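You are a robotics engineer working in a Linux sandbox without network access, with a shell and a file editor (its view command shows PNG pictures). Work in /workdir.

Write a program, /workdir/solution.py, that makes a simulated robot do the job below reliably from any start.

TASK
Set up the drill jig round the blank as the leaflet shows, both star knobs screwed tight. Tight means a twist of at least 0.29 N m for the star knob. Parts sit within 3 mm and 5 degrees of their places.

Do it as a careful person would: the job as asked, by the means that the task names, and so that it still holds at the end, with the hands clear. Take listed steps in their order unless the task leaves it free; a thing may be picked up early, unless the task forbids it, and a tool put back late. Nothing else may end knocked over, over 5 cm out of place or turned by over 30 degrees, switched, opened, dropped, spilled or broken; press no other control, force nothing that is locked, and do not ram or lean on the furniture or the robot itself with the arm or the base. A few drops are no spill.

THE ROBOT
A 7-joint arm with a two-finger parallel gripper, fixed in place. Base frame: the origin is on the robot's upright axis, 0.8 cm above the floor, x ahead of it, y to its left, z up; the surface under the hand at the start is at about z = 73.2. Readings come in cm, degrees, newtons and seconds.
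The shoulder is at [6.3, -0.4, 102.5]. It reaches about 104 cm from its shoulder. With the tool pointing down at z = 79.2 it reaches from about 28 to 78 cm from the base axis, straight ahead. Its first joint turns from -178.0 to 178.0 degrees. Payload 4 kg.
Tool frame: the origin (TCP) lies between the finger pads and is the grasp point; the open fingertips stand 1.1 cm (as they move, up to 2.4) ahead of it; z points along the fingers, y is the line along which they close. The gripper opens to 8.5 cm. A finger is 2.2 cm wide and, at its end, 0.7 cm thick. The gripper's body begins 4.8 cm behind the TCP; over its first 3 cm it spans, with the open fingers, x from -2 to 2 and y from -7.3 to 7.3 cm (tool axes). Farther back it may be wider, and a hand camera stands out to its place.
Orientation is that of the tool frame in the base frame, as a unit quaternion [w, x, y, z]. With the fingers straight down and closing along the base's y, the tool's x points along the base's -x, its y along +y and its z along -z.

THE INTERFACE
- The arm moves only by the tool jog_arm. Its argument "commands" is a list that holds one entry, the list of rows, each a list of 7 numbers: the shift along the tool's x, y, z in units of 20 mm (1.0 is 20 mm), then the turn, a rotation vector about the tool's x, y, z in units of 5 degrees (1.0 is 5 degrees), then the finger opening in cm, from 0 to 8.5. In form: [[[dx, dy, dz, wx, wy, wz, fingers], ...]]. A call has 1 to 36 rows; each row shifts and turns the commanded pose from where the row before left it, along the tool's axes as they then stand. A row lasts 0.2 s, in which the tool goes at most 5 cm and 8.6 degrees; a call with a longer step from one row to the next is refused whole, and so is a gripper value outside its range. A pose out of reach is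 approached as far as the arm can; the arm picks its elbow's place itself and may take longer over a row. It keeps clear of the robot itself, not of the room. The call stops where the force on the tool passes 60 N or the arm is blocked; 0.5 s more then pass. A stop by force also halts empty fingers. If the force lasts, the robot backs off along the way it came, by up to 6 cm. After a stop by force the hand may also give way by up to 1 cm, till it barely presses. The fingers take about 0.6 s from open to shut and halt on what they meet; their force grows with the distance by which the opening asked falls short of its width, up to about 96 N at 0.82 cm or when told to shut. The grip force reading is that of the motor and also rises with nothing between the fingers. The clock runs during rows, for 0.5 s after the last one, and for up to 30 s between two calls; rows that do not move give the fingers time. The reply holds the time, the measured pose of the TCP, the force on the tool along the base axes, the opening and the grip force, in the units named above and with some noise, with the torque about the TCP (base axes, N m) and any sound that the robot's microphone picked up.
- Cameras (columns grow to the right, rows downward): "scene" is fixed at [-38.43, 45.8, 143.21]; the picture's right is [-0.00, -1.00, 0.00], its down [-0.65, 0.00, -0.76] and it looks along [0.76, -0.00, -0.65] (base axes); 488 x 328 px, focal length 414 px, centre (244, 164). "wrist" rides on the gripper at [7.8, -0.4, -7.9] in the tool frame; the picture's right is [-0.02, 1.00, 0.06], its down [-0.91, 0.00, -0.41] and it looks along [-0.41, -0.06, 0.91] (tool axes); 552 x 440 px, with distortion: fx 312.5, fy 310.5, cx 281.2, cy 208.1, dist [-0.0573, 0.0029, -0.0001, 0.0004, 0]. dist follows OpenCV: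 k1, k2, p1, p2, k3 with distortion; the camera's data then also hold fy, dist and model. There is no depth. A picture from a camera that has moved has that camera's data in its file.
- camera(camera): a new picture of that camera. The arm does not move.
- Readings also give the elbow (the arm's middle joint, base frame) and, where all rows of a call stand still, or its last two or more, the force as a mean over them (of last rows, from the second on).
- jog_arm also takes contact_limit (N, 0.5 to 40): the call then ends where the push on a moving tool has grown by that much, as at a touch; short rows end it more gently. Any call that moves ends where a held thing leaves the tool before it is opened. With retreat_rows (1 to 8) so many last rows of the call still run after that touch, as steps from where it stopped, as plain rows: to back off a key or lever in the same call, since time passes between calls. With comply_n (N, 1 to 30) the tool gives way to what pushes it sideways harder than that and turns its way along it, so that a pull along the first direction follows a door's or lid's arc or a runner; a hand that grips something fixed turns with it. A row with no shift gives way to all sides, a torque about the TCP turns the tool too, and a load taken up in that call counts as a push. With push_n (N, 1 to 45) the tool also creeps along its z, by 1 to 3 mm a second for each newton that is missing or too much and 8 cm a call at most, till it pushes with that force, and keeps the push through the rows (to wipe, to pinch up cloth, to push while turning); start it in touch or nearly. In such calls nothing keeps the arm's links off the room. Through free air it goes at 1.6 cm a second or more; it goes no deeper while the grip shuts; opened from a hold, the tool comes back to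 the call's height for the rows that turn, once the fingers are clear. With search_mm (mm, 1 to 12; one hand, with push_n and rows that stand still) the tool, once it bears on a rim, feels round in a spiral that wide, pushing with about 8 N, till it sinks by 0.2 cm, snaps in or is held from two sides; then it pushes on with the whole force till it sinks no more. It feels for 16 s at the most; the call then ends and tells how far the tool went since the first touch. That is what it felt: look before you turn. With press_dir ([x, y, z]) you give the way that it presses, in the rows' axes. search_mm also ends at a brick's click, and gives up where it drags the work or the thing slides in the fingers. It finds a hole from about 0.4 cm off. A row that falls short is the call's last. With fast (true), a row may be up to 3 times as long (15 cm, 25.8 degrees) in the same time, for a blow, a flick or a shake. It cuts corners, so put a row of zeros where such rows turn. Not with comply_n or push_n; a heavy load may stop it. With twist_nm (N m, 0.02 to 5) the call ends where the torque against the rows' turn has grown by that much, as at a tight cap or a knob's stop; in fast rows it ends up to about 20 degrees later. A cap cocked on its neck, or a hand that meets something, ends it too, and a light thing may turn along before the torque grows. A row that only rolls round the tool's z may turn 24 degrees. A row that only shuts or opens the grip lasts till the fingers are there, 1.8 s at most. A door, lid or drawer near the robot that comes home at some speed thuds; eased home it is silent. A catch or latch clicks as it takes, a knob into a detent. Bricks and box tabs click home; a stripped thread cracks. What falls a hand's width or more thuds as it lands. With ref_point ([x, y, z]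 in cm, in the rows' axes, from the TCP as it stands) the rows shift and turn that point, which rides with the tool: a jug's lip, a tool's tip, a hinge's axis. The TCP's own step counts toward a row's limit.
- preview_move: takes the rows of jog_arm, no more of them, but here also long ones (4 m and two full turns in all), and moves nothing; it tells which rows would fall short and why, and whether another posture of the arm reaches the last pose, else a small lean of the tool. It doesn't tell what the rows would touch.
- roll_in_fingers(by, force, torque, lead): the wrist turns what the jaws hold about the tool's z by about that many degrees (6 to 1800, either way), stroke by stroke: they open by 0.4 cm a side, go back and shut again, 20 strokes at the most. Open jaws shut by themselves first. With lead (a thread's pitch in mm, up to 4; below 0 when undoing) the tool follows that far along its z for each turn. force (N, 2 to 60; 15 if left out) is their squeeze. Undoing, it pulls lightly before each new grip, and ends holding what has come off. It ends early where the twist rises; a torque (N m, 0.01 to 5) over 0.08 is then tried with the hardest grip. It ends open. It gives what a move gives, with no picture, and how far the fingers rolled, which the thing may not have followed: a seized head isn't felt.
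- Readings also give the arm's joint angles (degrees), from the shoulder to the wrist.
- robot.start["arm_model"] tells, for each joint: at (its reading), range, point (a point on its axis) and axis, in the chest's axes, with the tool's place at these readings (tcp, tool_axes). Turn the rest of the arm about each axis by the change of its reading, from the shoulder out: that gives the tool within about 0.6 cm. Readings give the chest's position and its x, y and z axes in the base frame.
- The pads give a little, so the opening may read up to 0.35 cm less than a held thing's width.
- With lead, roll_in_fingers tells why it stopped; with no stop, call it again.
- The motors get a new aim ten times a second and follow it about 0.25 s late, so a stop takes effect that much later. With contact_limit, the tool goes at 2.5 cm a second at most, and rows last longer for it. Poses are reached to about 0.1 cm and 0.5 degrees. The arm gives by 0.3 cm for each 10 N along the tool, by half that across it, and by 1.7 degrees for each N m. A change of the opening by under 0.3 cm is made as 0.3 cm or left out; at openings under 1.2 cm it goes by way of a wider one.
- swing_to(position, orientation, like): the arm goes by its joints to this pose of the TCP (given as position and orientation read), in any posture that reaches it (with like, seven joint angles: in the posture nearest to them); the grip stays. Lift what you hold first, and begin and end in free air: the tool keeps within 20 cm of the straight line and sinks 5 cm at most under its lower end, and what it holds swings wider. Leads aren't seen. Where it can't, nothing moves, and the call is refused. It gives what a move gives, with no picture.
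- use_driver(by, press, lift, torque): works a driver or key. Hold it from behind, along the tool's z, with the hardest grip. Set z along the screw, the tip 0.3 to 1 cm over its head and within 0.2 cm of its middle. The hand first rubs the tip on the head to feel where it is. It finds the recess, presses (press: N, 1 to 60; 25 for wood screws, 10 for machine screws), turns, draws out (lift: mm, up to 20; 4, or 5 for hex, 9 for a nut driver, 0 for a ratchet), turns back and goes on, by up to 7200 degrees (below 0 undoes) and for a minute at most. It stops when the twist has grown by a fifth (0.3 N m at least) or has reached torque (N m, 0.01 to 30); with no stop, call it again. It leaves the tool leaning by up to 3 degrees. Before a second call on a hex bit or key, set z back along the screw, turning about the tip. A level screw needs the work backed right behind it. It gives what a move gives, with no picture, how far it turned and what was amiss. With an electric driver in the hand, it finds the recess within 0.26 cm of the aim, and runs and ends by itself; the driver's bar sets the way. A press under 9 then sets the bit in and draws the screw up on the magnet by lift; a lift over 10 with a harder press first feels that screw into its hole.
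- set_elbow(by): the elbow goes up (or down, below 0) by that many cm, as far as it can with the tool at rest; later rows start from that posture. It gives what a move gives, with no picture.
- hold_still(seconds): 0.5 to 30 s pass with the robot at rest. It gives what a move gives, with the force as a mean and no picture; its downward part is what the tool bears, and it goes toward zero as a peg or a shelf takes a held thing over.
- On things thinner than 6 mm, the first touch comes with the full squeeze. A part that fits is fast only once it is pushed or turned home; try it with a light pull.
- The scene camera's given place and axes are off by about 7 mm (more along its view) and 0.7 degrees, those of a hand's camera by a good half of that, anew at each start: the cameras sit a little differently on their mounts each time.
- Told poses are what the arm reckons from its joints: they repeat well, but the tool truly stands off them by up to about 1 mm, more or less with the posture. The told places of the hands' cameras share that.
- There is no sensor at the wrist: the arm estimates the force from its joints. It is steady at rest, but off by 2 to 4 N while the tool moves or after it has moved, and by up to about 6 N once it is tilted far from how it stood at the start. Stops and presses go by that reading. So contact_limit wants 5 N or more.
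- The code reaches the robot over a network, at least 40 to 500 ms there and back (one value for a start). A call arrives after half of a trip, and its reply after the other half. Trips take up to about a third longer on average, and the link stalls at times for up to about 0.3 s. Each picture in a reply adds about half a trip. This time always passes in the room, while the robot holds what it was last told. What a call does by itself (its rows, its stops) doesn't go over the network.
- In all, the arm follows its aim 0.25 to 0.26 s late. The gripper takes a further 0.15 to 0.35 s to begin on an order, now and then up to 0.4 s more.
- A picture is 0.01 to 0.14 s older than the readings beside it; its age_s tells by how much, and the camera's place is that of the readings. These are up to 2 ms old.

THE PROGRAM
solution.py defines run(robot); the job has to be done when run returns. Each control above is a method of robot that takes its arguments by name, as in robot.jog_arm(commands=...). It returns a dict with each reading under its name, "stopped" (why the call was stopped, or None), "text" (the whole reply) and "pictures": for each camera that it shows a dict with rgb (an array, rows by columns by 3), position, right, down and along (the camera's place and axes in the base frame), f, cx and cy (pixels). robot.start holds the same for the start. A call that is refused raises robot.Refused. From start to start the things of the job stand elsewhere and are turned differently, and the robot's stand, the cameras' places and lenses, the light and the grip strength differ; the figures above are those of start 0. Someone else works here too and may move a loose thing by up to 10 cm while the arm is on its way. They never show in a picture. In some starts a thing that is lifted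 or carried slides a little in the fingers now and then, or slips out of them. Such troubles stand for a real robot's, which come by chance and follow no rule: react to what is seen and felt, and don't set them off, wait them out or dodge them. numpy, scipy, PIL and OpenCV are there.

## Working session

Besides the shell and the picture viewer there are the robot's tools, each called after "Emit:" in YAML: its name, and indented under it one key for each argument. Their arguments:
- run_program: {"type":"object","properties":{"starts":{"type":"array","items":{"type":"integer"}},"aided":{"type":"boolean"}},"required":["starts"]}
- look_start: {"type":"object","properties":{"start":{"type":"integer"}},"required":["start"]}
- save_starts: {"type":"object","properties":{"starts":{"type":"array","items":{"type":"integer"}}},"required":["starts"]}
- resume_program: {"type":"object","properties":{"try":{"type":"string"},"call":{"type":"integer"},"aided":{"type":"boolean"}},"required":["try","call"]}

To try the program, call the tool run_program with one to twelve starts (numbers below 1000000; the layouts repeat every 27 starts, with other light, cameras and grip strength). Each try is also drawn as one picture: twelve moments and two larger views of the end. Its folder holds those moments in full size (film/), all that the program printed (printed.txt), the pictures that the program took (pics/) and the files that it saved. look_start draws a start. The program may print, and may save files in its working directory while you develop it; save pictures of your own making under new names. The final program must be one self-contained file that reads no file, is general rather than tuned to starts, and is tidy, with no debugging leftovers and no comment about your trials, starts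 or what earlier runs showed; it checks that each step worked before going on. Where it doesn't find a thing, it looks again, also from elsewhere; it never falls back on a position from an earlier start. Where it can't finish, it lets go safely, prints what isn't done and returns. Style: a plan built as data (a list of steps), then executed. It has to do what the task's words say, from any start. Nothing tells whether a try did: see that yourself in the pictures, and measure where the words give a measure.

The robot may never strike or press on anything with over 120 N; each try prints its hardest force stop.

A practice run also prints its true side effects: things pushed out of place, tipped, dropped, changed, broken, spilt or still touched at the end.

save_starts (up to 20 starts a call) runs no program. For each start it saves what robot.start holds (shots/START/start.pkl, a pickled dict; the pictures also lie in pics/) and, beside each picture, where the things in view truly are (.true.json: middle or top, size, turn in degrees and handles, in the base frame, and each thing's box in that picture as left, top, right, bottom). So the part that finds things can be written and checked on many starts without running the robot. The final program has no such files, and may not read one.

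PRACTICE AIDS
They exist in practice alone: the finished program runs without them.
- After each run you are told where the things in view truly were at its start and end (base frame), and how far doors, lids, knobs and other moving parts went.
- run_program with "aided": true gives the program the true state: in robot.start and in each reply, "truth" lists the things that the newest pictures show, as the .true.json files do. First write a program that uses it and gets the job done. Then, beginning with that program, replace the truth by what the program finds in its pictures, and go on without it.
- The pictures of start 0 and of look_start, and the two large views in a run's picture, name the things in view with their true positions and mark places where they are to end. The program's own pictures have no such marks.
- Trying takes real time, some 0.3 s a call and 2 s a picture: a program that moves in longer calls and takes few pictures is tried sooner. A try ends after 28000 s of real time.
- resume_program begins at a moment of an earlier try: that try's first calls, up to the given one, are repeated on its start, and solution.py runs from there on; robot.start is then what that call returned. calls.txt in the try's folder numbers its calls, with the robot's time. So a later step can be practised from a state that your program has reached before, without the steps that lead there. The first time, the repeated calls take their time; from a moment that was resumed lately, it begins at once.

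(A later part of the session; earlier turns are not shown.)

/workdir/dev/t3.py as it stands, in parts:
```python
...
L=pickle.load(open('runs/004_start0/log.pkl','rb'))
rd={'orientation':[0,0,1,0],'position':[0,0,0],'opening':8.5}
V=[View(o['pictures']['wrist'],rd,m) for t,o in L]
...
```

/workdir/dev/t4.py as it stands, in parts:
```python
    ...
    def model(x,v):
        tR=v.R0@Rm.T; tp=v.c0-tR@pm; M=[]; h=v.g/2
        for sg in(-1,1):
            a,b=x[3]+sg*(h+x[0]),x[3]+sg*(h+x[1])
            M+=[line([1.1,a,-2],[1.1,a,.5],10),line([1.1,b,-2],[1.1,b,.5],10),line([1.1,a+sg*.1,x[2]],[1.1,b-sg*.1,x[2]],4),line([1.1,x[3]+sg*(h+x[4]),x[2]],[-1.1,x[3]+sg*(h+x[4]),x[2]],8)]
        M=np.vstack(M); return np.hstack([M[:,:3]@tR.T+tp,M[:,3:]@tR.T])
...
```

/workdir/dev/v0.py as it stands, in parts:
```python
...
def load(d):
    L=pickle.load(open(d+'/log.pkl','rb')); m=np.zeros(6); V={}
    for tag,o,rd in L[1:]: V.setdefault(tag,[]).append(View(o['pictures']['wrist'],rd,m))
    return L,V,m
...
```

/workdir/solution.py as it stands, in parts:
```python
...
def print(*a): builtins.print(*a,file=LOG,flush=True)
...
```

```bash
cd /workdir
mkdir -p src && cat > src/a_head.py <<'E'
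"""Set up the drill jig round the blank as the leaflet shows, both star knobs screwed tight.

The hand camera is calibrated on the jig base, the table is surveyed, and each step of PLAN is
then fetched, aligned by sight, put in by feel and checked. Units: cm, degrees, N.
"""
from dataclasses import dataclass, replace

import cv2
import numpy as np
from scipy import ndimage
from scipy.optimize import least_squares
from scipy.spatial.transform import Rotation


@dataclass(frozen=True, eq=False)
class Kind:
    """A part's shape at scale 1; z counts up from its foot."""
    name: str
    colour: str
    face: float         # height of its broad top face
    drums: tuple = ()   # upright cylinders: x, radius, foot, top
    block: tuple = ()   # length, width, height
    holes: tuple = ()   # in the face: x, y, radius
    lobes: float = 0    # depth of the six notches round the last drum
    width: float = 0    # between the pads
    low: float = 0      # how far down the fingertips reach


BASE = Kind("jig base", "blue", 1.8, ((-9, .5, 1.8, 7.3), (9, .5, 1.8, 7.3)), (22.4, 9, 1.8),
            ((-5.6, 0, .565), (5.6, 0, .565), (0, -1.7, .565), (0, 1.7, .565)))
BUTTON = Kind("rest button", "black", 2.3, ((0, .46, 0, 1.1), (0, .885, 1.1, 2.3)),
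              width=1.78, low=1.4)
PIN = Kind("locating pin", "steel", 2.3, ((0, .48, 0, 1.1), (0, .885, 1.1, 2.3), (0, .38, 2.3, 3.2)),
           width=1.78, low=1.4)
BLANK = Kind("blank", "steel", 1.2, block=(13.6, 5.4, 1.2), holes=((-5.6, 0, .425), (5.6, 0, .425)),
             width=5.4, low=.25)
SPACER = Kind("spacer", "steel", 3, ((0, 1.1, 0, 3),), holes=((0, 0, .55),), width=2.2, low=1.4)
PLATE = Kind("bush plate", "orange", 1, block=(21.2, 4, 1),
             holes=((-9, 0, .545), (-4.2, 0, .785), (-1.4, 0, .935),
                    (1.4, 0, .935), (4.2, 0, .785), (9, 0, .545)), width=4, low=.2)
GOLD_BUSH = Kind("gold bush", "gold", 2.3, ((0, .73, 0, 1.2), (0, 1.05, 1.2, 2.3)),
                 holes=((0, 0, .28),), width=2.08, low=1.45)
BLACK_BUSH = Kind("black bush", "black", 2.3, ((0, .88, 0, 1.2), (0, 1.2, 1.2, 2.3)),
                  holes=((0, 0, .45),), width=2.38, low=1.45)
WASHER = Kind("washer", "black", .5, ((0, 1.4, 0, .5),), holes=((0, 0, .53),), width=2.8, low=-.1)
KNOB = Kind("star knob", "red", 2.9, ((0, 1, 0, 1.75), (0, 2.03, 1.75, 2.9)), lobes=.33,
            width=3.65, low=1.55)


@dataclass(frozen=True, eq=False)
class Step:
    """One part put in its place, in the frame of the base at scale 1."""
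    panel: int          # the leaflet's picture
    kind: Kind
    seat: tuple         # where the part's foot ends
    entry: float        # how far above the seat it first meets its hole, pin or stud
    push: float = 18    # the force that it may take to go home
    screw: bool = False


PLAN = [
    Step(2, BUTTON, (0, 1.7, .7), 1.1, 30),
    Step(2, BUTTON, (0, -1.7, .7), 1.1, 30),
    Step(3, PIN, (-5.6, 0, .7), 1.1, 42),
    Step(3, PIN, (5.6, 0, .7), 1.1, 42),
    Step(4, BLANK, (0, 0, 3), 1),
    Step(5, SPACER, (-9, 0, 1.8), 5.5),
    Step(5, SPACER, (9, 0, 1.8), 5.5),
    Step(6, PLATE, (0, 0, 4.8), 2.5),
    Step(7, GOLD_BUSH, (-4.2, 0, 4.6), 1.2, 30),
    Step(7, GOLD_BUSH, (4.2, 0, 4.6), 1.2, 30),
    Step(7, BLACK_BUSH, (-1.4, 0, 4.6), 1.2, 30),
    Step(7, BLACK_BUSH, (1.4, 0, 4.6), 1.2, 30),
    Step(8, WASHER, (-9, 0, 5.8), 1.5),
    Step(8, WASHER, (9, 0, 5.8), 1.5),
    Step(9, KNOB, (-9, 0, 6.3), 1, screw=True),
    Step(9, KNOB, (9, 0, 6.3), 1, screw=True),
]

TABLE_GUESS = 74.0      # only aims the first pictures
WIDE = 8.5              # the gripper's full opening
UP = np.array([0., 0., 1.])


class Trouble(Exception):
    """A step did not go as it should."""


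# ---------------------------------------------------------------- geometry

def wrap(angle, period=360):
    return (angle + period / 2) % period - period / 2


def turn(vector):
    return Rotation.from_rotvec(vector, degrees=True).as_matrix()


def rot_z(angle):
    c, s = np.cos(np.radians(angle)), np.sin(np.radians(angle))
    return np.array([[c, -s, 0], [s, c, 0], [0, 0, 1]])


def heading(vector):
    return np.degrees(np.arctan2(vector[1], vector[0]))


def norm(vectors):
    return np.linalg.norm(vectors, axis=-1)


def tip_reach(opening):
    """How far the fingertips stand ahead of the TCP."""
    return 1.1 + 5.5 * (np.sqrt(1 - ((opening / 2 - .5) / 5.715) ** 2) - .754)


def ring(centre, radius, lobes=0.):
    """Points of a level circle, each followed by its tangent."""
    a = np.linspace(0, 2 * np.pi, int(12 + 24 * radius), endpoint=False)
    out = np.stack([np.cos(a), np.sin(a), 0 * a], 1)
    r = radius - lobes * (1 - np.cos(6 * a[:, None])) / 2
    along = r * np.cross(UP, out) - 3 * lobes * np.sin(6 * a[:, None]) * out
    return np.hstack([centre + r * out, along / norm(along)[:, None]])


def segment(a, b, gap=.3):
    """Points of a straight edge, each followed by its tangent."""
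    a, b = np.array(a, float), np.array(b, float)
    count = max(2, int(norm(b - a) / gap))
    share = (np.arange(count)[:, None] + 1) / (count + 1)
    return np.hstack([a + (b - a) * share, np.tile((b - a) / norm(b - a), (count, 1))])


def slab(start, way, low, high):
    """Where lines enter and leave the space between two planes."""
    way = np.where(np.abs(way) < 1e-9, 1e-9, way)
    a, b = (low - start) / way, (high - start) / way
    return np.minimum(a, b), np.maximum(a, b)


@dataclass(eq=False)
class Body:
    """A part at some place."""
    kind: Kind
    at: np.ndarray
    axes: np.ndarray
    scale: float
    match: float = 0.   # the share of its outline that the pictures confirm

    @property
    def yaw(self):
        return heading(self.axes[:, 0])

    @property
    def top(self):
        return self.world(self.kind.face * UP)

    @property
    def middle(self):
        return self.world(self.kind.face / 2 * UP)

    def world(self, points):
        return self.at + self.scale * np.asarray(points, float) @ self.axes.T

    def local(self, points):
        return (points - self.at) @ self.axes / self.scale

    def moved(self, change, frame):
        """The body shifted, turned about the middle of its face and scaled, in a frame's axes."""
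        axes, scale = turn(frame @ change[3:6]) @ self.axes, self.scale + change[6]
        at = self.top + frame @ change[:3] - scale * self.kind.face * axes[:, 2]
        return replace(self, at=at, axes=axes, scale=scale)

    def face_edges(self):
        kind = self.kind
        edges = [ring((x, y, kind.face), r) for x, y, r in kind.holes]
        edges += [ring((x, 0, top), r, kind.lobes) for x, r, _, top in kind.drums if top == kind.face]
        if kind.block:
            corners = np.array([[-.5, -.5, 1], [.5, -.5, 1], [.5, .5, 1], [-.5, .5, 1]]) * kind.block
            edges += [segment(corners[i - 1], corners[i], .5) for i in range(4)]
        return np.vstack(edges)

    def outline(self, eye):
        """The edges that show from an eye point, in the body's own frame."""
        edges = [self.face_edges()]
        for x, r, foot, top in () if self.kind.block else self.kind.drums:
            lobes = self.kind.lobes if top == self.kind.face else 0
            edges.append(ring((x, 0, top if top > self.kind.face else foot), r, lobes))
            sight = self.local(eye) - [x, 0, 0]
            if norm(sight[:2]) > 3 * r and not lobes:
                for side in (-1, 1):
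                    out = r * rot_z(heading(sight) + side * np.degrees(np.arccos(r / norm(sight[:2]))))[:, 0]
                    edges.append(segment(out + [x, 0, foot], out + [x, 0, top]))
        edges = np.vstack(edges)
        return edges[~self.hides(self.world(edges[:, :3]), eye, -.02)]

    def hides(self, points, eye, margin):
        """Which points the body, grown by a margin, hides from an eye point."""
        start = self.local(points)
        way = self.local(eye) - start
        hidden = np.zeros(len(start), bool)
        if self.kind.block:
            size = np.array(self.kind.block)
            near, far = slab(start, way, size * [-.5, -.5, 0] - margin, size * [.5, .5, 1] + margin)
            hidden |= np.maximum(near.max(1), 0) < np.minimum(far.min(1), 1)
        for x, r, foot, top in self.kind.drums:
            r += margin - (self.kind.lobes if margin < 0 and top == self.kind.face else 0)
            flat, speed = start[:, :2] - [x, 0], (way[:, :2] ** 2).sum(1) + 1e-9
            closest = -(flat * way[:, :2]).sum(1) / speed
            half = np.sqrt(np.maximum(closest ** 2 - ((flat ** 2).sum(1) - r * r) / speed, 0))
            near, far = slab(start[:, 2], way[:, 2], foot - margin, top + margin)
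            hidden |= np.maximum(near, closest - half).clip(0) < np.minimum(far, closest + half).clip(None, 1)
        return hidden

    def distance(self, points):
        """How far points lie outside the body."""
        p = self.local(points)
        gaps = [np.maximum(norm(p[..., :2] - [x, 0]) - r, np.maximum(p[..., 2] - top, foot - p[..., 2]))
                for x, r, foot, top in self.kind.drums]
        if self.kind.block:
            half = np.array(self.kind.block) / 2
            gaps.append((np.abs(p - half * UP) - half).max(-1))
        return self.scale * np.min(gaps, 0)


@dataclass
class Leaflet:
    """The leaflet's stand: x points behind its lower edge, y along it from the middle."""
    at: np.ndarray
    axes: np.ndarray
    half: float
    lean = np.radians(30)
    height = 30.

    def distance(self, points):
        p = (points - self.at) @ self.axes
        front = p[..., 2] * np.sin(self.lean) - p[..., 0] * np.cos(self.lean)
        return np.max([front, np.abs(p[..., 1]) - self.half, p[..., 2] - self.height], 0)


E
cat > src/b_vision.py <<'E'
# ---------------------------------------------------------------- pictures

def tool_pose(reading):
    w, x, y, z = reading["orientation"]
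    return np.array(reading["position"], float), Rotation.from_quat([x, y, z, w]).as_matrix()


def camera_pose(picture):
    axes = np.array([picture["right"], picture["down"], picture["along"]]).T
    return np.array(picture["position"], float), Rotation.from_matrix(axes).as_matrix()


class Mount:
    """The hand camera's told place on the tool, and its error (shift, turn) in the camera's axes."""

    def __init__(self, reading, picture):
        (tcp, tool), (eye, axes) = tool_pose(reading), camera_pose(picture)
        self.at, self.axes = (eye - tcp) @ tool, tool.T @ axes
        self.set_error(np.zeros(6))

    def set_error(self, error):
        self.error, self.twist = error, turn(error[3:])


class View:
    """A picture with its camera; with a mount, one of the hand camera."""

    def __init__(self, picture, mount=None, opening=WIDE):
        self.image = cv2.GaussianBlur(np.asarray(picture["rgb"], np.float32), (0, 0), .8)
        self.focal = np.array([picture["f"], picture.get("fy", picture["f"])])
        self.centre = np.array([picture["cx"], picture["cy"]])
        self.lens = picture.get("dist", np.zeros(5))
        self.told_eye, self.told_axes = camera_pose(picture)
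        self.mount, self.opening = mount, opening
        self.clear = np.zeros(self.image.shape[:2], np.uint8)
        self.clear[3:-3, 3:-3] = 1
        if mount:
            self.tool = self.told_axes @ mount.axes.T
            self.tcp = self.told_eye - self.tool @ mount.at
            self.mask_fingers()

    def mask_fingers(self):
        pad, tip = self.opening / 2, tip_reach(self.opening)
        slack = .1 if self.mount.error.any() else .6
        for side in (-1, 1):
            for half, thick, near, far in ((1.1, 1.2, 0, -4), (2, 3.2, -3.8, -8)):
                box = np.array([[x * (half + slack), side * y, tip + z] for x in (-1, 1)
                                for y in (pad - slack, pad + thick + slack) for z in (near + slack, far)])
                corners = self.project(self.tcp + box @ self.tool.T).round().astype(np.int32)
                cv2.fillConvexPoly(self.clear, cv2.convexHull(corners), 0)

    @property
    def eye(self):
        return self.told_eye + self.told_axes @ self.mount.error[:3] if self.mount else self.told_eye

    def project(self, points):
        axes = self.told_axes @ self.mount.twist if self.mount else self.told_axes
        p = (points - self.eye) @ axes
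        depth = np.maximum(p[..., 2], .5)
        x, y = p[..., 0] / depth, p[..., 1] / depth
        k1, k2, p1, p2, k3 = self.lens
        r2 = np.minimum(x * x + y * y, 2.5)
        gain = 1 + r2 * (k1 + r2 * (k2 + r2 * k3)) + 2 * (p1 * y + p2 * x)
        return np.stack([x * gain + p2 * r2, y * gain + p1 * r2], -1) * self.focal + self.centre

    def sees(self, pixels, mask=None):
        """Whether pixels lie in the picture and off the fingers, or in another mask."""
        mask = self.clear if mask is None else mask
        columns = pixels[..., 0].round().clip(0, mask.shape[1] - 1).astype(int)
        rows = pixels[..., 1].round().clip(0, mask.shape[0] - 1).astype(int)
        return mask[rows, columns] > 0

    def colours(self, pixels):
        return cv2.remap(self.image, pixels.astype(np.float32), None, cv2.INTER_CUBIC,
                         borderMode=cv2.BORDER_REPLICATE)

    def seek_edges(self, points, tangents, reach):
        """For each edge point: its pixel, normal, distance to the picture's edge and that edge's weight."""
        pixels = self.project(points)
        along = self.project(points + .01 * tangents) - pixels
        normals = along[:, ::-1] * [1, -1] / (norm(along)[:, None] + 1e-12)
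        steps = np.arange(-reach - 1.5, reach + 1.51, .5)
        profile = self.colours(pixels[:, None] + normals[:, None] * steps[:, None])
        slope = norm(profile[:, 2:] - profile[:, :-2])
        before, here, after, steps = slope[:, :-2], slope[:, 1:-1], slope[:, 2:], steps[2:-2]
        peak = (here >= before) & (here > after)
        best = (peak * np.sqrt(here) * np.exp(-.5 * (steps / reach) ** 2)).argmax(1)
        before, here, after, peak = (a[np.arange(len(best)), best] for a in (before, here, after, peak))
        offset = steps[best] + .25 * peak * (before - after) / np.minimum(before - 2 * here + after, -1e-6)
        return pixels, normals, offset, peak * np.clip((here - 2) / 8, 0, 1)

    def finger_edges(self):
        """The pale side faces of the open fingers, as marks that are fixed to the tool."""
        edges, pad = [], self.opening / 2
        for side in (-1, 1):
            edges += [segment((1.1, side * (pad + y), -2), (1.1, side * (pad + y), .6)) for y in (.16, .68)]
            edges += [segment((1.1, side * (pad + .2), .75), (1.1, side * (pad + .64), .75), .1),
                      segment((1.1, side * (pad - .12), .75), (-1.1, side * (pad - .12), .75))]
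        edges = np.vstack(edges)
        return self.tcp + edges[:, :3] @ self.tool.T, edges[:, 3:] @ self.tool.T


def fit(body, views, slack, reaches=(5, 3, 2), others=(), frame=np.eye(3), mount=None):
    """Move a body till its outline lies on the pictures' edges.

    slack tells how far it may shift (3), turn (3) and scale (1). Other bodies may hide it.
    With a mount, the camera's error is fitted too.
    """
    slack = np.concatenate([slack, np.zeros(7 - len(slack)), np.full(6, .7 if mount else 0.)])
    free, change = np.flatnonzero(slack), np.zeros(13)
    error, match = mount.error if mount else None, 0.

    def apply(trial):
        if mount:
            mount.set_error(error + trial[7:])
        return body.moved(trial, frame)

    def pixels_of(trial):
        moved = apply(trial)
        return np.vstack([v.project(moved.world(p) if rides else p) for v, p, rides in marks])

    for reach in reaches:
        now, marks, found = apply(change), [], []
        for view in views:
            edges = now.outline(view.eye)
            points = now.world(edges[:, :3])
            seen = view.sees(view.project(points))
            for other in others:
                seen &= ~other.hides(points, view.eye, .12)
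            if seen.sum() >= 12:
                marks.append((view, edges[seen, :3], True))
                found.append(view.seek_edges(points[seen], edges[seen, 3:] @ now.axes.T, reach))
            if mount:
                points, tangents = view.finger_edges()
                marks.append((view, points, False))
                found.append(view.seek_edges(points, tangents, reach))
        if not found:
            return replace(body, match=0.)
        pixels, normals, offsets, strengths = (np.concatenate(part) for part in zip(*found))
        slopes = np.stack([((pixels_of(change + 1e-4 * np.eye(13)[i]) - pixels) * normals).sum(1) / 1e-4
                           for i in free], 1)
        step = np.zeros(len(free))
        for i in range(1, 9):
            weights = .3 * strengths / (1 + ((offsets - slopes @ step) / max(.5, reach / i)) ** 2)
            step = np.linalg.solve(slopes.T @ (slopes * weights[:, None]) + np.diag(slack[free] ** -2.),
                                   slopes.T @ (weights * offsets) - change[free] / slack[free] ** 2)
        change[free] += step
        match = np.mean(strengths * (np.abs(offsets - slopes @ step) < 1.3))
    return replace(apply(change), match=match)


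class Chart:
    """A level grid onto which pictures are laid, as if seen from straight above."""

    def __init__(self, centre, axes, depth, breadth, cell):
        self.centre, self.axes, self.cell = np.array([*centre[:2], 0]), axes, cell
        self.xs, self.ys = np.arange(-depth, depth, cell), np.arange(-breadth, breadth, cell)
        self.points = self.centre + self.xs[None, :, None] * axes[:, 0] + self.ys[:, None, None] * axes[:, 1]

    def place(self, column, row, height):
        return self.points[0, 0] + self.axes @ [column * self.cell, row * self.cell, height]

    def lay(self, view, height):
        pixels = view.project(self.points + height * UP)
        return view.colours(pixels), view.sees(pixels)

    def edge_field(self, views, height):
        """The edges that the views agree on at a height, as vectors of their doubled angle."""
        total, count = 0, 0
        for view in views:
            image, seen = self.lay(view, height)
            dx, dy = (cv2.Sobel(image, cv2.CV_32F, i, 1 - i, scale=1 / 8) for i in (1, 0))
            xx, yy, xy = (np.einsum("ijk,ijk->ij", a, b) for a, b in ((dx, dx), (dy, dy), (dx, dy)))
            total = total + np.stack([xx - yy, 2 * xy]) * (seen / (xx + yy + 50))
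            count = count + seen
        return (total / np.maximum(count, 1.5)).astype(np.float32)

    def match_face(self, field, body, yaws):
        """For each cell: how well a body's face fits the edge field there, and at which yaw."""
        edges = body.face_edges()
        half = int(norm(edges[:, :2]).max() * body.scale / self.cell) + 4
        best, best_yaw = np.full(field.shape[1:], -1.), np.zeros(field.shape[1:])
        for yaw in yaws:
            cells = (edges[:, :3] @ rot_z(yaw).T * body.scale / self.cell + half).round().astype(int)
            doubled = 2 * np.radians(heading(edges[:, 3:].T) + yaw + 90)
            score = 0
            for plane, values in zip(field, (np.cos(doubled), np.sin(doubled))):
                kernel = np.zeros((2 * half + 1,) * 2, np.float32)
                np.add.at(kernel, (cells[:, 1], cells[:, 0]), values / len(edges))
                score = score + cv2.filter2D(plane, -1, kernel, borderType=cv2.BORDER_CONSTANT)
            best_yaw[score > best] = yaw + heading(self.axes[:, 0])
            best = np.maximum(best, score)
        return best, best_yaw


# ---------------------------------------------------------------- finding things

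def spot_base(view, chart, height):
    """The broadest blue patch of a picture as a base with its face at a height, or None."""
    image, seen = chart.lay(view, height)
    red, green, blue = np.moveaxis(image, -1, 0)
    patch = seen & (blue > 1.5 * red + 8) & (blue > 1.1 * green)
    depth = ndimage.distance_transform_edt(ndimage.binary_closing(patch, iterations=int(.9 / chart.cell)))
    if depth.max() * chart.cell < 2.5:
        return None
    labels, _ = ndimage.label(depth * chart.cell > 1)
    cells = np.argwhere(labels == labels.flat[depth.argmax()])[:, ::-1]
    (column, row), sides, angle = cv2.minAreaRect(cells.astype(np.float32))
    scale = (max(sides) * chart.cell + 2) / BASE.block[0]
    axes = chart.axes @ rot_z(angle + (90 if sides[1] > sides[0] else 0))
    return Body(BASE, chart.place(column, row, height - scale * BASE.face), axes, scale)


def outline_base(view, near):
    """The bare base in one picture of the hand camera, taken to be as high as a guess, or None."""
    rough = spot_base(view, Chart(near, np.eye(3), 25, 25, .15), near[2])
    if rough is None:
        return None
    slack = [1, 1, 0, .5, .5, 4, .08]
    tries = [fit(rough.moved(np.array([x, 0, 0, 0, 0, 0, -abs(x) / 11]), rough.axes), [view], slack, (12, 7, 4, 2))
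             for x in (0, -.8, .8)]
    best = max(tries, key=lambda body: body.match)
    return best if best.match > .7 else None


def calibrate(mount, sights):
    """Find the camera's error and the base from (view, base as that view alone shows it) pairs."""
    marks = np.array([[x, y, BASE.face] for x in (-9, 0, 9) for y in (-4, 4)])
    first = replace(sights[0][1], axes=rot_z(sights[0][1].yaw))
    targets = [view.project(base.world(marks * ([1, 1, 1] if base.axes[:, 0] @ first.axes[:, 0] > 0 else [-1, -1, 1])))
               for view, base in sights]

    def apply(x):
        mount.set_error(x[5:])
        return first.moved(np.array([*x[:3], 0, 0, *x[3:5]]), np.eye(3))

    def misses(x):
        points = apply(x).world(marks)
        return np.concatenate([(view.project(points) - target).ravel()
                               for (view, _), target in zip(sights, targets)] + [x[5:]])

    base = apply(least_squares(misses, np.zeros(11), loss="soft_l1", x_scale="jac").x)
    return fit(base, [view for view, _ in sights], [1, 1, 1, 0, 0, 2, .05], (5, 4, 3, 2), mount=mount)


def find_leaflet(views, base, outward):
    """Find the leaflet by its lower edge: a long step from table to white behind the base."""
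    def whiteness(points):
        layers = []
        for view in views:
            pixels = view.project(points)
            layers.append(np.ma.array(np.log(view.colours(pixels).min(-1).clip(0) + 20), mask=~view.sees(pixels)))
        return np.ma.stack(layers)

    def steps(yaw, breadth):
        chart = Chart(base.at + 16 * rot_z(yaw)[:, 0], rot_z(yaw), 13, breadth, .25)
        white = whiteness(chart.points[::2])
        return chart, (white[..., 3:] - white[..., :-3]).clip(-.5, .5).mean(0).filled(0)

    yaw = max(np.arange(-45, 46, 2.5) + outward, key=lambda a: steps(a, 17)[1].mean(0).max())
    yaw = max(np.arange(-2, 2.1, .5) + yaw, key=lambda a: (steps(a, 20)[1].mean(0).clip(0) ** 4).sum())
    chart, rise = steps(yaw, 36)
    ys = chart.ys[::2]
    score = ndimage.uniform_filter1d(rise[np.abs(ys) < 17].mean(0), 3)
    column = score.argmax()
    if score[column] < .12:
        return None
    edge = np.concatenate([[0], np.cumsum(rise[:, column] - .4 * score[column])])
    first, last = np.unravel_index(np.triu(edge[None] - edge[:, None]).argmax(), (len(edge),) * 2)
    foot = chart.place(column + 1.5, first + last - 1, base.at[2])
    return Leaflet(foot, chart.axes, max((last - first) * chart.cell, 19.5))


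def face_colours(body, views):
    """In each view that shows it: the colour of a body's face and that of the table round it."""
    kind = body.kind
    if kind.block:
        spots = np.array([[x, y, 1] for x in np.linspace(-.4, .4, 9) for y in (-.35, .35)]) * kind.block
    else:
        spots = ring(kind.face * UP, .36 * kind.width)[:, :3]
    round_it = ring(body.at, 3.5 + kind.width / 2)[:, :3]
    pairs = []
    for view in views:
        pixels = [view.project(points) for points in (body.world(spots), round_it)]
        if view.sees(pixels[0]).mean() > .6 and view.sees(pixels[1]).any():
            pairs.append([np.median(view.colours(p[None])[0][view.sees(p)], 0) for p in pixels])
    return np.array(pairs).reshape(-1, 2, 3)


def candidates(chart, field, model, count):
    """The places where a standing part's face fits the edge field best."""
    yaws = np.arange(0, 180, 1.5) if model.kind.block else np.arange(0, 60, 10) if model.kind.lobes else [0]
    score, yaw = chart.match_face(field, model, yaws)
    peaks = np.argwhere((score == ndimage.maximum_filter(score, int(2 / chart.cell))) & (score > .2))
    peaks = sorted(peaks, key=lambda cell: -score[tuple(cell)])[:count]
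    return [replace(model, at=chart.place(column, row, model.at[2]), axes=rot_z(yaw[row, column]),
                    match=score[row, column]) for row, column in peaks]


E
cat > dev/t5.py <<'E'
import pickle,glob,time,sys
exec(open('src/a_head.py').read()+open('src/b_vision.py').read())
np.set_printoptions(precision=2,suppress=True,linewidth=200)
out={}
for d in sorted(glob.glob('runs/005_*')):
    T=time.time(); L=pickle.load(open(d+'/log.pkl','rb')); st=L[0][1]; tb=st['truth'][0]
    m=Mount(st,st['pictures']['wrist']); b=spot_base(View(st['pictures']['scene']),Chart([6,0],np.eye(3),100,100,.3),75.8)
    V=[View(o['pictures']['wrist'],m,r['opening']) for t,o,r in L[1:7]]
    S=[(v,outline_base(v,b.top)) for v in V]
    base=calibrate(m,[s for s in S if s[1]])
    lf=find_leaflet(V,base,heading(base.at-[6,0,0]))
    V2=[View(o['pictures']['wrist'],m,r['opening']) for t,o,r in L[7:15]]
    lf2=find_leaflet(V+V2,base,heading(base.at-[6,0,0]))
    print(d[14:],b.at[:2]-tb['centre'][:2],'%.2f'%min(s[1].match if s[1] else 0 for s in S),base.at-[*tb['centre'][:2],tb['foot_top_z'][0]],'%.2f %.2f'%(base.scale*22.4-tb['size'][0],base.match),[(np.round((l.at-base.at)@l.axes,1)[:2].tolist(),round(float(heading(l.axes[:,0])),1),float(l.half)) for l in (lf,lf2)],'%.1fs'%(time.time()-T))
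    out[d]=(m.error,base.at,base.axes,base.scale,lf2.at,lf2.axes,lf2.half)
pickle.dump(out,open('dev/cal1.pkl','wb'))
import os,json
E=[]
for i in os.listdir('shots'):
    st=pickle.load(open(f'shots/{i}/start.pkl','rb')); tb=json.load(open(f'shots/{i}/pics/000_scene.true.json'))['things'][0]
    b=spot_base(View(st['pictures']['scene']),Chart([6,0],np.eye(3),100,100,.3),75.8); E.append(norm(b.at[:2]-tb['centre'][:2]) if b else 99)
print(np.round(E,1))
E
python3 dev/t5.py
```

```text
Traceback (most recent call last):
  File "/workdir/dev/t5.py", line 14, in <module>
    print(d[14:],b.at[:2]-tb['centre'][:2],'%.2f'%min(s[1].match if s[1] else 0 for s in S),base.at-[*tb['centre'][:2],tb['foot_top_z'][0]],'%.2f %.2f'%(base.scale*22.4-tb['size'][0],base.match),[(np.round((l.at-base.at)@l.axes,1)[:2].tolist(),round(float(heading(l.axes[:,0])),1),float(l.half)) for l in (lf,lf2)],'%.1fs'%(time.time()-T))
                                                                                                                                                                                                               ^^^^
AttributeError: 'NoneType' object has no attribute 'at'
```

```bash
cd /workdir && ls -la . src dev runs && cat src/a_head.py
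```

```text
.:
total 40
drwxr-xr-x  8 agent agent 4096 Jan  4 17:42 .
drwxr-xr-x 22 root  root  4096 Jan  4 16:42 ..
drwxr-xr-x  2 agent agent 4096 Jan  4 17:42 dev
drwxr-xr-x  2 agent agent 4096 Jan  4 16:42 pics
drwxr-xr-x 19 agent agent 4096 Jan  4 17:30 runs
drwxr-xr-x 42 agent agent 4096 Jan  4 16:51 shots
-rw-r--r--  1 agent agent 3459 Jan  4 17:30 solution.py
drwxr-xr-x  2 agent agent 4096 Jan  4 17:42 src
drwxr-xr-x  3 agent agent 4096 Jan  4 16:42 start0

dev:
total 56
drwxr-xr-x 2 agent agent 4096 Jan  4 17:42 .
drwxr-xr-x 8 agent agent 4096 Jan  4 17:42 ..
-rw-r--r-- 1 agent agent 2616 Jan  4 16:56 basic.py
-rw-r--r-- 1 agent agent 2241 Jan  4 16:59 cal0.pkl
-rw-r--r-- 1 agent agent 2066 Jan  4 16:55 leaf.pkl
-rw-r--r-- 1 agent agent 2600 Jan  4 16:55 leafstat.py
-rw-r--r-- 1 agent agent  427 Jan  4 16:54 mont.py
-rw-r--r-- 1 agent agent  950 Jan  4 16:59 t1.py
-rw-r--r-- 1 agent agent  908 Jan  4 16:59 t2.py
-rw-r--r-- 1 agent agent 1521 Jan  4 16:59 t3.py
-rw-r--r-- 1 agent agent 1797 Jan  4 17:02 t4.py
-rw-r--r-- 1 agent agent 1559 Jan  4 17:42 t5.py
-rw-r--r-- 1 agent agent 4256 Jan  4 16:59 v0.py

runs:
total 76
drwxr-xr-x 19 agent agent 4096 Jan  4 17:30 .
drwxr-xr-x  8 agent agent 4096 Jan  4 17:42 ..
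drwxr-xr-x  3 agent agent 4096 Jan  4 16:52 003_start4
drwxr-xr-x  4 agent agent 4096 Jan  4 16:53 004_start0
drwxr-xr-x  4 agent agent 4096 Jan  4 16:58 005_start0
drwxr-xr-x  4 agent agent 4096 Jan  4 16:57 005_start1
drwxr-xr-x  4 agent agent 4096 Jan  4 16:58 005_start10
drwxr-xr-x  4 agent agent 4096 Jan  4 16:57 005_start11
drwxr-xr-x  4 agent agent 4096 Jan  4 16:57 005_start14
drwxr-xr-x  4 agent agent 4096 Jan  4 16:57 005_start15
drwxr-xr-x  4 agent agent 4096 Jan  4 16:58 005_start16
drwxr-xr-x  4 agent agent 4096 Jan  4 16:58 005_start2
drwxr-xr-x  4 agent agent 4096 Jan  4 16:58 005_start22
drwxr-xr-x  4 agent agent 4096 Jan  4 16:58 005_start26
drwxr-xr-x  4 agent agent 4096 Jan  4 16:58 005_start3
drwxr-xr-x  4 agent agent 4096 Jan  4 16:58 005_start5
drwxr-xr-x  4 agent agent 4096 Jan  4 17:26 006_start10
drwxr-xr-x  4 agent agent 4096 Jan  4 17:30 007_start10
drwxr-xr-x  4 agent agent 4096 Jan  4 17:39 008_start10

src:
total 36
drwxr-xr-x 2 agent agent  4096 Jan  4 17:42 .
drwxr-xr-x 8 agent agent  4096 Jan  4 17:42 ..
-rw-r--r-- 1 agent agent  9723 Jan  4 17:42 a_head.py
-rw-r--r-- 1 agent agent 15069 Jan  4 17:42 b_vision.py
"""Set up the drill jig round the blank as the leaflet shows, both star knobs screwed tight.

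The hand camera is calibrated on the jig base, the table is surveyed, and each step of PLAN is
then fetched, aligned by sight, put in by feel and checked. Units: cm, degrees, N.
"""
from dataclasses import dataclass, replace

import cv2
import numpy as np
from scipy import ndimage
from scipy.optimize import least_squares
from scipy.spatial.transform import Rotation


@dataclass(frozen=True, eq=False)
class Kind:
    """A part's shape at scale 1; z counts up from its foot."""
    name: str
    colour: str
    face: float         # height of its broad top face
    drums: tuple = ()   # upright cylinders: x, radius, foot, top
    block: tuple = ()   # length, width, height
    holes: tuple = ()   # in the face: x, y, radius
    lobes: float = 0    # depth of the six notches round the last drum
    width: float = 0    # between the pads
    low: float = 0      # how far down the fingertips reach


BASE = Kind("jig base", "blue", 1.8, ((-9, .5, 1.8, 7.3), (9, .5, 1.8, 7.3)), (22.4, 9, 1.8),
            ((-5.6, 0, .565), (5.6, 0, .565), (0, -1.7, .565), (0, 1.7, .565)))
BUTTON = Kind("rest button", "black", 2.3, ((0, .46, 0, 1.1), (0, .885, 1.1, 2.3)),
              width=1.78, low=1.4)
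PIN = Kind("locating pin", "steel", 2.3, ((0, .48, 0, 1.1), (0, .885, 1.1, 2.3), (0, .38, 2.3, 3.2)),
           width=1.78, low=1.4)
BLANK = Kind("blank", "steel", 1.2, block=(13.6, 5.4, 1.2), holes=((-5.6, 0, .425), (5.6, 0, .425)),
             width=5.4, low=.25)
SPACER = Kind("spacer", "steel", 3, ((0, 1.1, 0, 3),), holes=((0, 0, .55),), width=2.2, low=1.4)
PLATE = Kind("bush plate", "orange", 1, block=(21.2, 4, 1),
             holes=((-9, 0, .545), (-4.2, 0, .785), (-1.4, 0, .935),
                    (1.4, 0, .935), (4.2, 0, .785), (9, 0, .545)), width=4, low=.2)
GOLD_BUSH = Kind("gold bush", "gold", 2.3, ((0, .73, 0, 1.2), (0, 1.05, 1.2, 2.3)),
                 holes=((0, 0, .28),), width=2.08, low=1.45)
BLACK_BUSH = Kind("black bush", "black", 2.3, ((0, .88, 0, 1.2), (0, 1.2, 1.2, 2.3)),
                  holes=((0, 0, .45),), width=2.38, low=1.45)
WASHER = Kind("washer", "black", .5, ((0, 1.4, 0, .5),), holes=((0, 0, .53),), width=2.8, low=-.1)
KNOB = Kind("star knob", "red", 2.9, ((0, 1, 0, 1.75), (0, 2.03, 1.75, 2.9)), lobes=.33,
            width=3.65, low=1.55)


@dataclass(frozen=True, eq=False)
class Step:
    """One part put in its place, in the frame of the base at scale 1."""
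    panel: int          # the leaflet's picture
    kind: Kind
    seat: tuple         # where the part's foot ends
    entry: float        # how far above the seat it first meets its hole, pin or stud
    push: float = 18    # the force that it may take to go home
    screw: bool = False


PLAN = [
    Step(2, BUTTON, (0, 1.7, .7), 1.1, 30),
    Step(2, BUTTON, (0, -1.7, .7), 1.1, 30),
    Step(3, PIN, (-5.6, 0, .7), 1.1, 42),
    Step(3, PIN, (5.6, 0, .7), 1.1, 42),
    Step(4, BLANK, (0, 0, 3), 1),
    Step(5, SPACER, (-9, 0, 1.8), 5.5),
    Step(5, SPACER, (9, 0, 1.8), 5.5),
    Step(6, PLATE, (0, 0, 4.8), 2.5),
    Step(7, GOLD_BUSH, (-4.2, 0, 4.6), 1.2, 30),
    Step(7, GOLD_BUSH, (4.2, 0, 4.6), 1.2, 30),
    Step(7, BLACK_BUSH, (-1.4, 0, 4.6), 1.2, 30),
    Step(7, BLACK_BUSH, (1.4, 0, 4.6), 1.2, 30),
    Step(8, WASHER, (-9, 0, 5.8), 1.5),
    Step(8, WASHER, (9, 0, 5.8), 1.5),
    Step(9, KNOB, (-9, 0, 6.3), 1, screw=True),
    Step(9, KNOB, (9, 0, 6.3), 1, screw=True),
]

TABLE_GUESS = 74.0      # only aims the first pictures
WIDE = 8.5              # the gripper's full opening
UP = np.array([0., 0., 1.])


class Trouble(Exception):
    """A step did not go as it should."""


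# ---------------------------------------------------------------- geometry

def wrap(angle, period=360):
    return (angle + period / 2) % period - period / 2


def turn(vector):
    return Rotation.from_rotvec(vector, degrees=True).as_matrix()


def rot_z(angle):
    c, s = np.cos(np.radians(angle)), np.sin(np.radians(angle))
    return np.array([[c, -s, 0], [s, c, 0], [0, 0, 1]])


def heading(vector):
    return np.degrees(np.arctan2(vector[1], vector[0]))


def norm(vectors):
    return np.linalg.norm(vectors, axis=-1)


def tip_reach(opening):
    """How far the fingertips stand ahead of the TCP."""
    return 1.1 + 5.5 * (np.sqrt(1 - ((opening / 2 - .5) / 5.715) ** 2) - .754)


def ring(centre, radius, lobes=0.):
    """Points of a level circle, each followed by its tangent."""
    a = np.linspace(0, 2 * np.pi, int(12 + 24 * radius), endpoint=False)
    out = np.stack([np.cos(a), np.sin(a), 0 * a], 1)
    r = radius - lobes * (1 - np.cos(6 * a[:, None])) / 2
    along = r * np.cross(UP, out) - 3 * lobes * np.sin(6 * a[:, None]) * out
    return np.hstack([centre + r * out, along / norm(along)[:, None]])


def segment(a, b, gap=.3):
    """Points of a straight edge, each followed by its tangent."""
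    a, b = np.array(a, float), np.array(b, float)
    count = max(2, int(norm(b - a) / gap))
    share = (np.arange(count)[:, None] + 1) / (count + 1)
    return np.hstack([a + (b - a) * share, np.tile((b - a) / norm(b - a), (count, 1))])


def slab(start, way, low, high):
    """Where lines enter and leave the space between two planes."""
    way = np.where(np.abs(way) < 1e-9, 1e-9, way)
    a, b = (low - start) / way, (high - start) / way
    return np.minimum(a, b), np.maximum(a, b)


@dataclass(eq=False)
class Body:
    """A part at some place."""
    kind: Kind
    at: np.ndarray
    axes: np.ndarray
    scale: float
    match: float = 0.   # the share of its outline that the pictures confirm

    @property
    def yaw(self):
        return heading(self.axes[:, 0])

    @property
    def top(self):
        return self.world(self.kind.face * UP)

    @property
    def middle(self):
        return self.world(self.kind.face / 2 * UP)

    def world(self, points):
        return self.at + self.scale * np.asarray(points, float) @ self.axes.T

    def local(self, points):
        return (points - self.at) @ self.axes / self.scale

    def moved(self, change, frame):
        """The body shifted, turned about the middle of its face and scaled, in a frame's axes."""
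        axes, scale = turn(frame @ change[3:6]) @ self.axes, self.scale + change[6]
        at = self.top + frame @ change[:3] - scale * self.kind.face * axes[:, 2]
        return replace(self, at=at, axes=axes, scale=scale)

    def face_edges(self):
        kind = self.kind
        edges = [ring((x, y, kind.face), r) for x, y, r in kind.holes]
        edges += [ring((x, 0, top), r, kind.lobes) for x, r, _, top in kind.drums if top == kind.face]
        if kind.block:
            corners = np.array([[-.5, -.5, 1], [.5, -.5, 1], [.5, .5, 1], [-.5, .5, 1]]) * kind.block
            edges += [segment(corners[i - 1], corners[i], .5) for i in range(4)]
        return np.vstack(edges)

    def outline(self, eye):
        """The edges that show from an eye point, in the body's own frame."""
        edges = [self.face_edges()]
        for x, r, foot, top in () if self.kind.block else self.kind.drums:
            lobes = self.kind.lobes if top == self.kind.face else 0
            edges.append(ring((x, 0, top if top > self.kind.face else foot), r, lobes))
            sight = self.local(eye) - [x, 0, 0]
            if norm(sight[:2]) > 3 * r and not lobes:
                for side in (-1, 1):
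                    out = r * rot_z(heading(sight) + side * np.degrees(np.arccos(r / norm(sight[:2]))))[:, 0]
                    edges.append(segment(out + [x, 0, foot], out + [x, 0, top]))
        edges = np.vstack(edges)
        return edges[~self.hides(self.world(edges[:, :3]), eye, -.02)]

    def hides(self, points, eye, margin):
        """Which points the body, grown by a margin, hides from an eye point."""
        start = self.local(points)
        way = self.local(eye) - start
        hidden = np.zeros(len(start), bool)
        if self.kind.block:
            size = np.array(self.kind.block)
            near, far = slab(start, way, size * [-.5, -.5, 0] - margin, size * [.5, .5, 1] + margin)
            hidden |= np.maximum(near.max(1), 0) < np.minimum(far.min(1), 1)
        for x, r, foot, top in self.kind.drums:
            r += margin - (self.kind.lobes if margin < 0 and top == self.kind.face else 0)
            flat, speed = start[:, :2] - [x, 0], (way[:, :2] ** 2).sum(1) + 1e-9
            closest = -(flat * way[:, :2]).sum(1) / speed
            half = np.sqrt(np.maximum(closest ** 2 - ((flat ** 2).sum(1) - r * r) / speed, 0))
            near, far = slab(start[:, 2], way[:, 2], foot - margin, top + margin)
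            hidden |= np.maximum(near, closest - half).clip(0) < np.minimum(far, closest + half).clip(None, 1)
        return hidden

    def distance(self, points):
        """How far points lie outside the body."""
        p = self.local(points)
        gaps = [np.maximum(norm(p[..., :2] - [x, 0]) - r, np.maximum(p[..., 2] - top, foot - p[..., 2]))
                for x, r, foot, top in self.kind.drums]
        if self.kind.block:
            half = np.array(self.kind.block) / 2
            gaps.append((np.abs(p - half * UP) - half).max(-1))
        return self.scale * np.min(gaps, 0)


@dataclass
class Leaflet:
    """The leaflet's stand: x points behind its lower edge, y along it from the middle."""
    at: np.ndarray
    axes: np.ndarray
    half: float
    lean = np.radians(30)
    height = 30.

    def distance(self, points):
        p = (points - self.at) @ self.axes
        front = p[..., 2] * np.sin(self.lean) - p[..., 0] * np.cos(self.lean)
        return np.max([front, np.abs(p[..., 1]) - self.half, p[..., 2] - self.height], 0)
```

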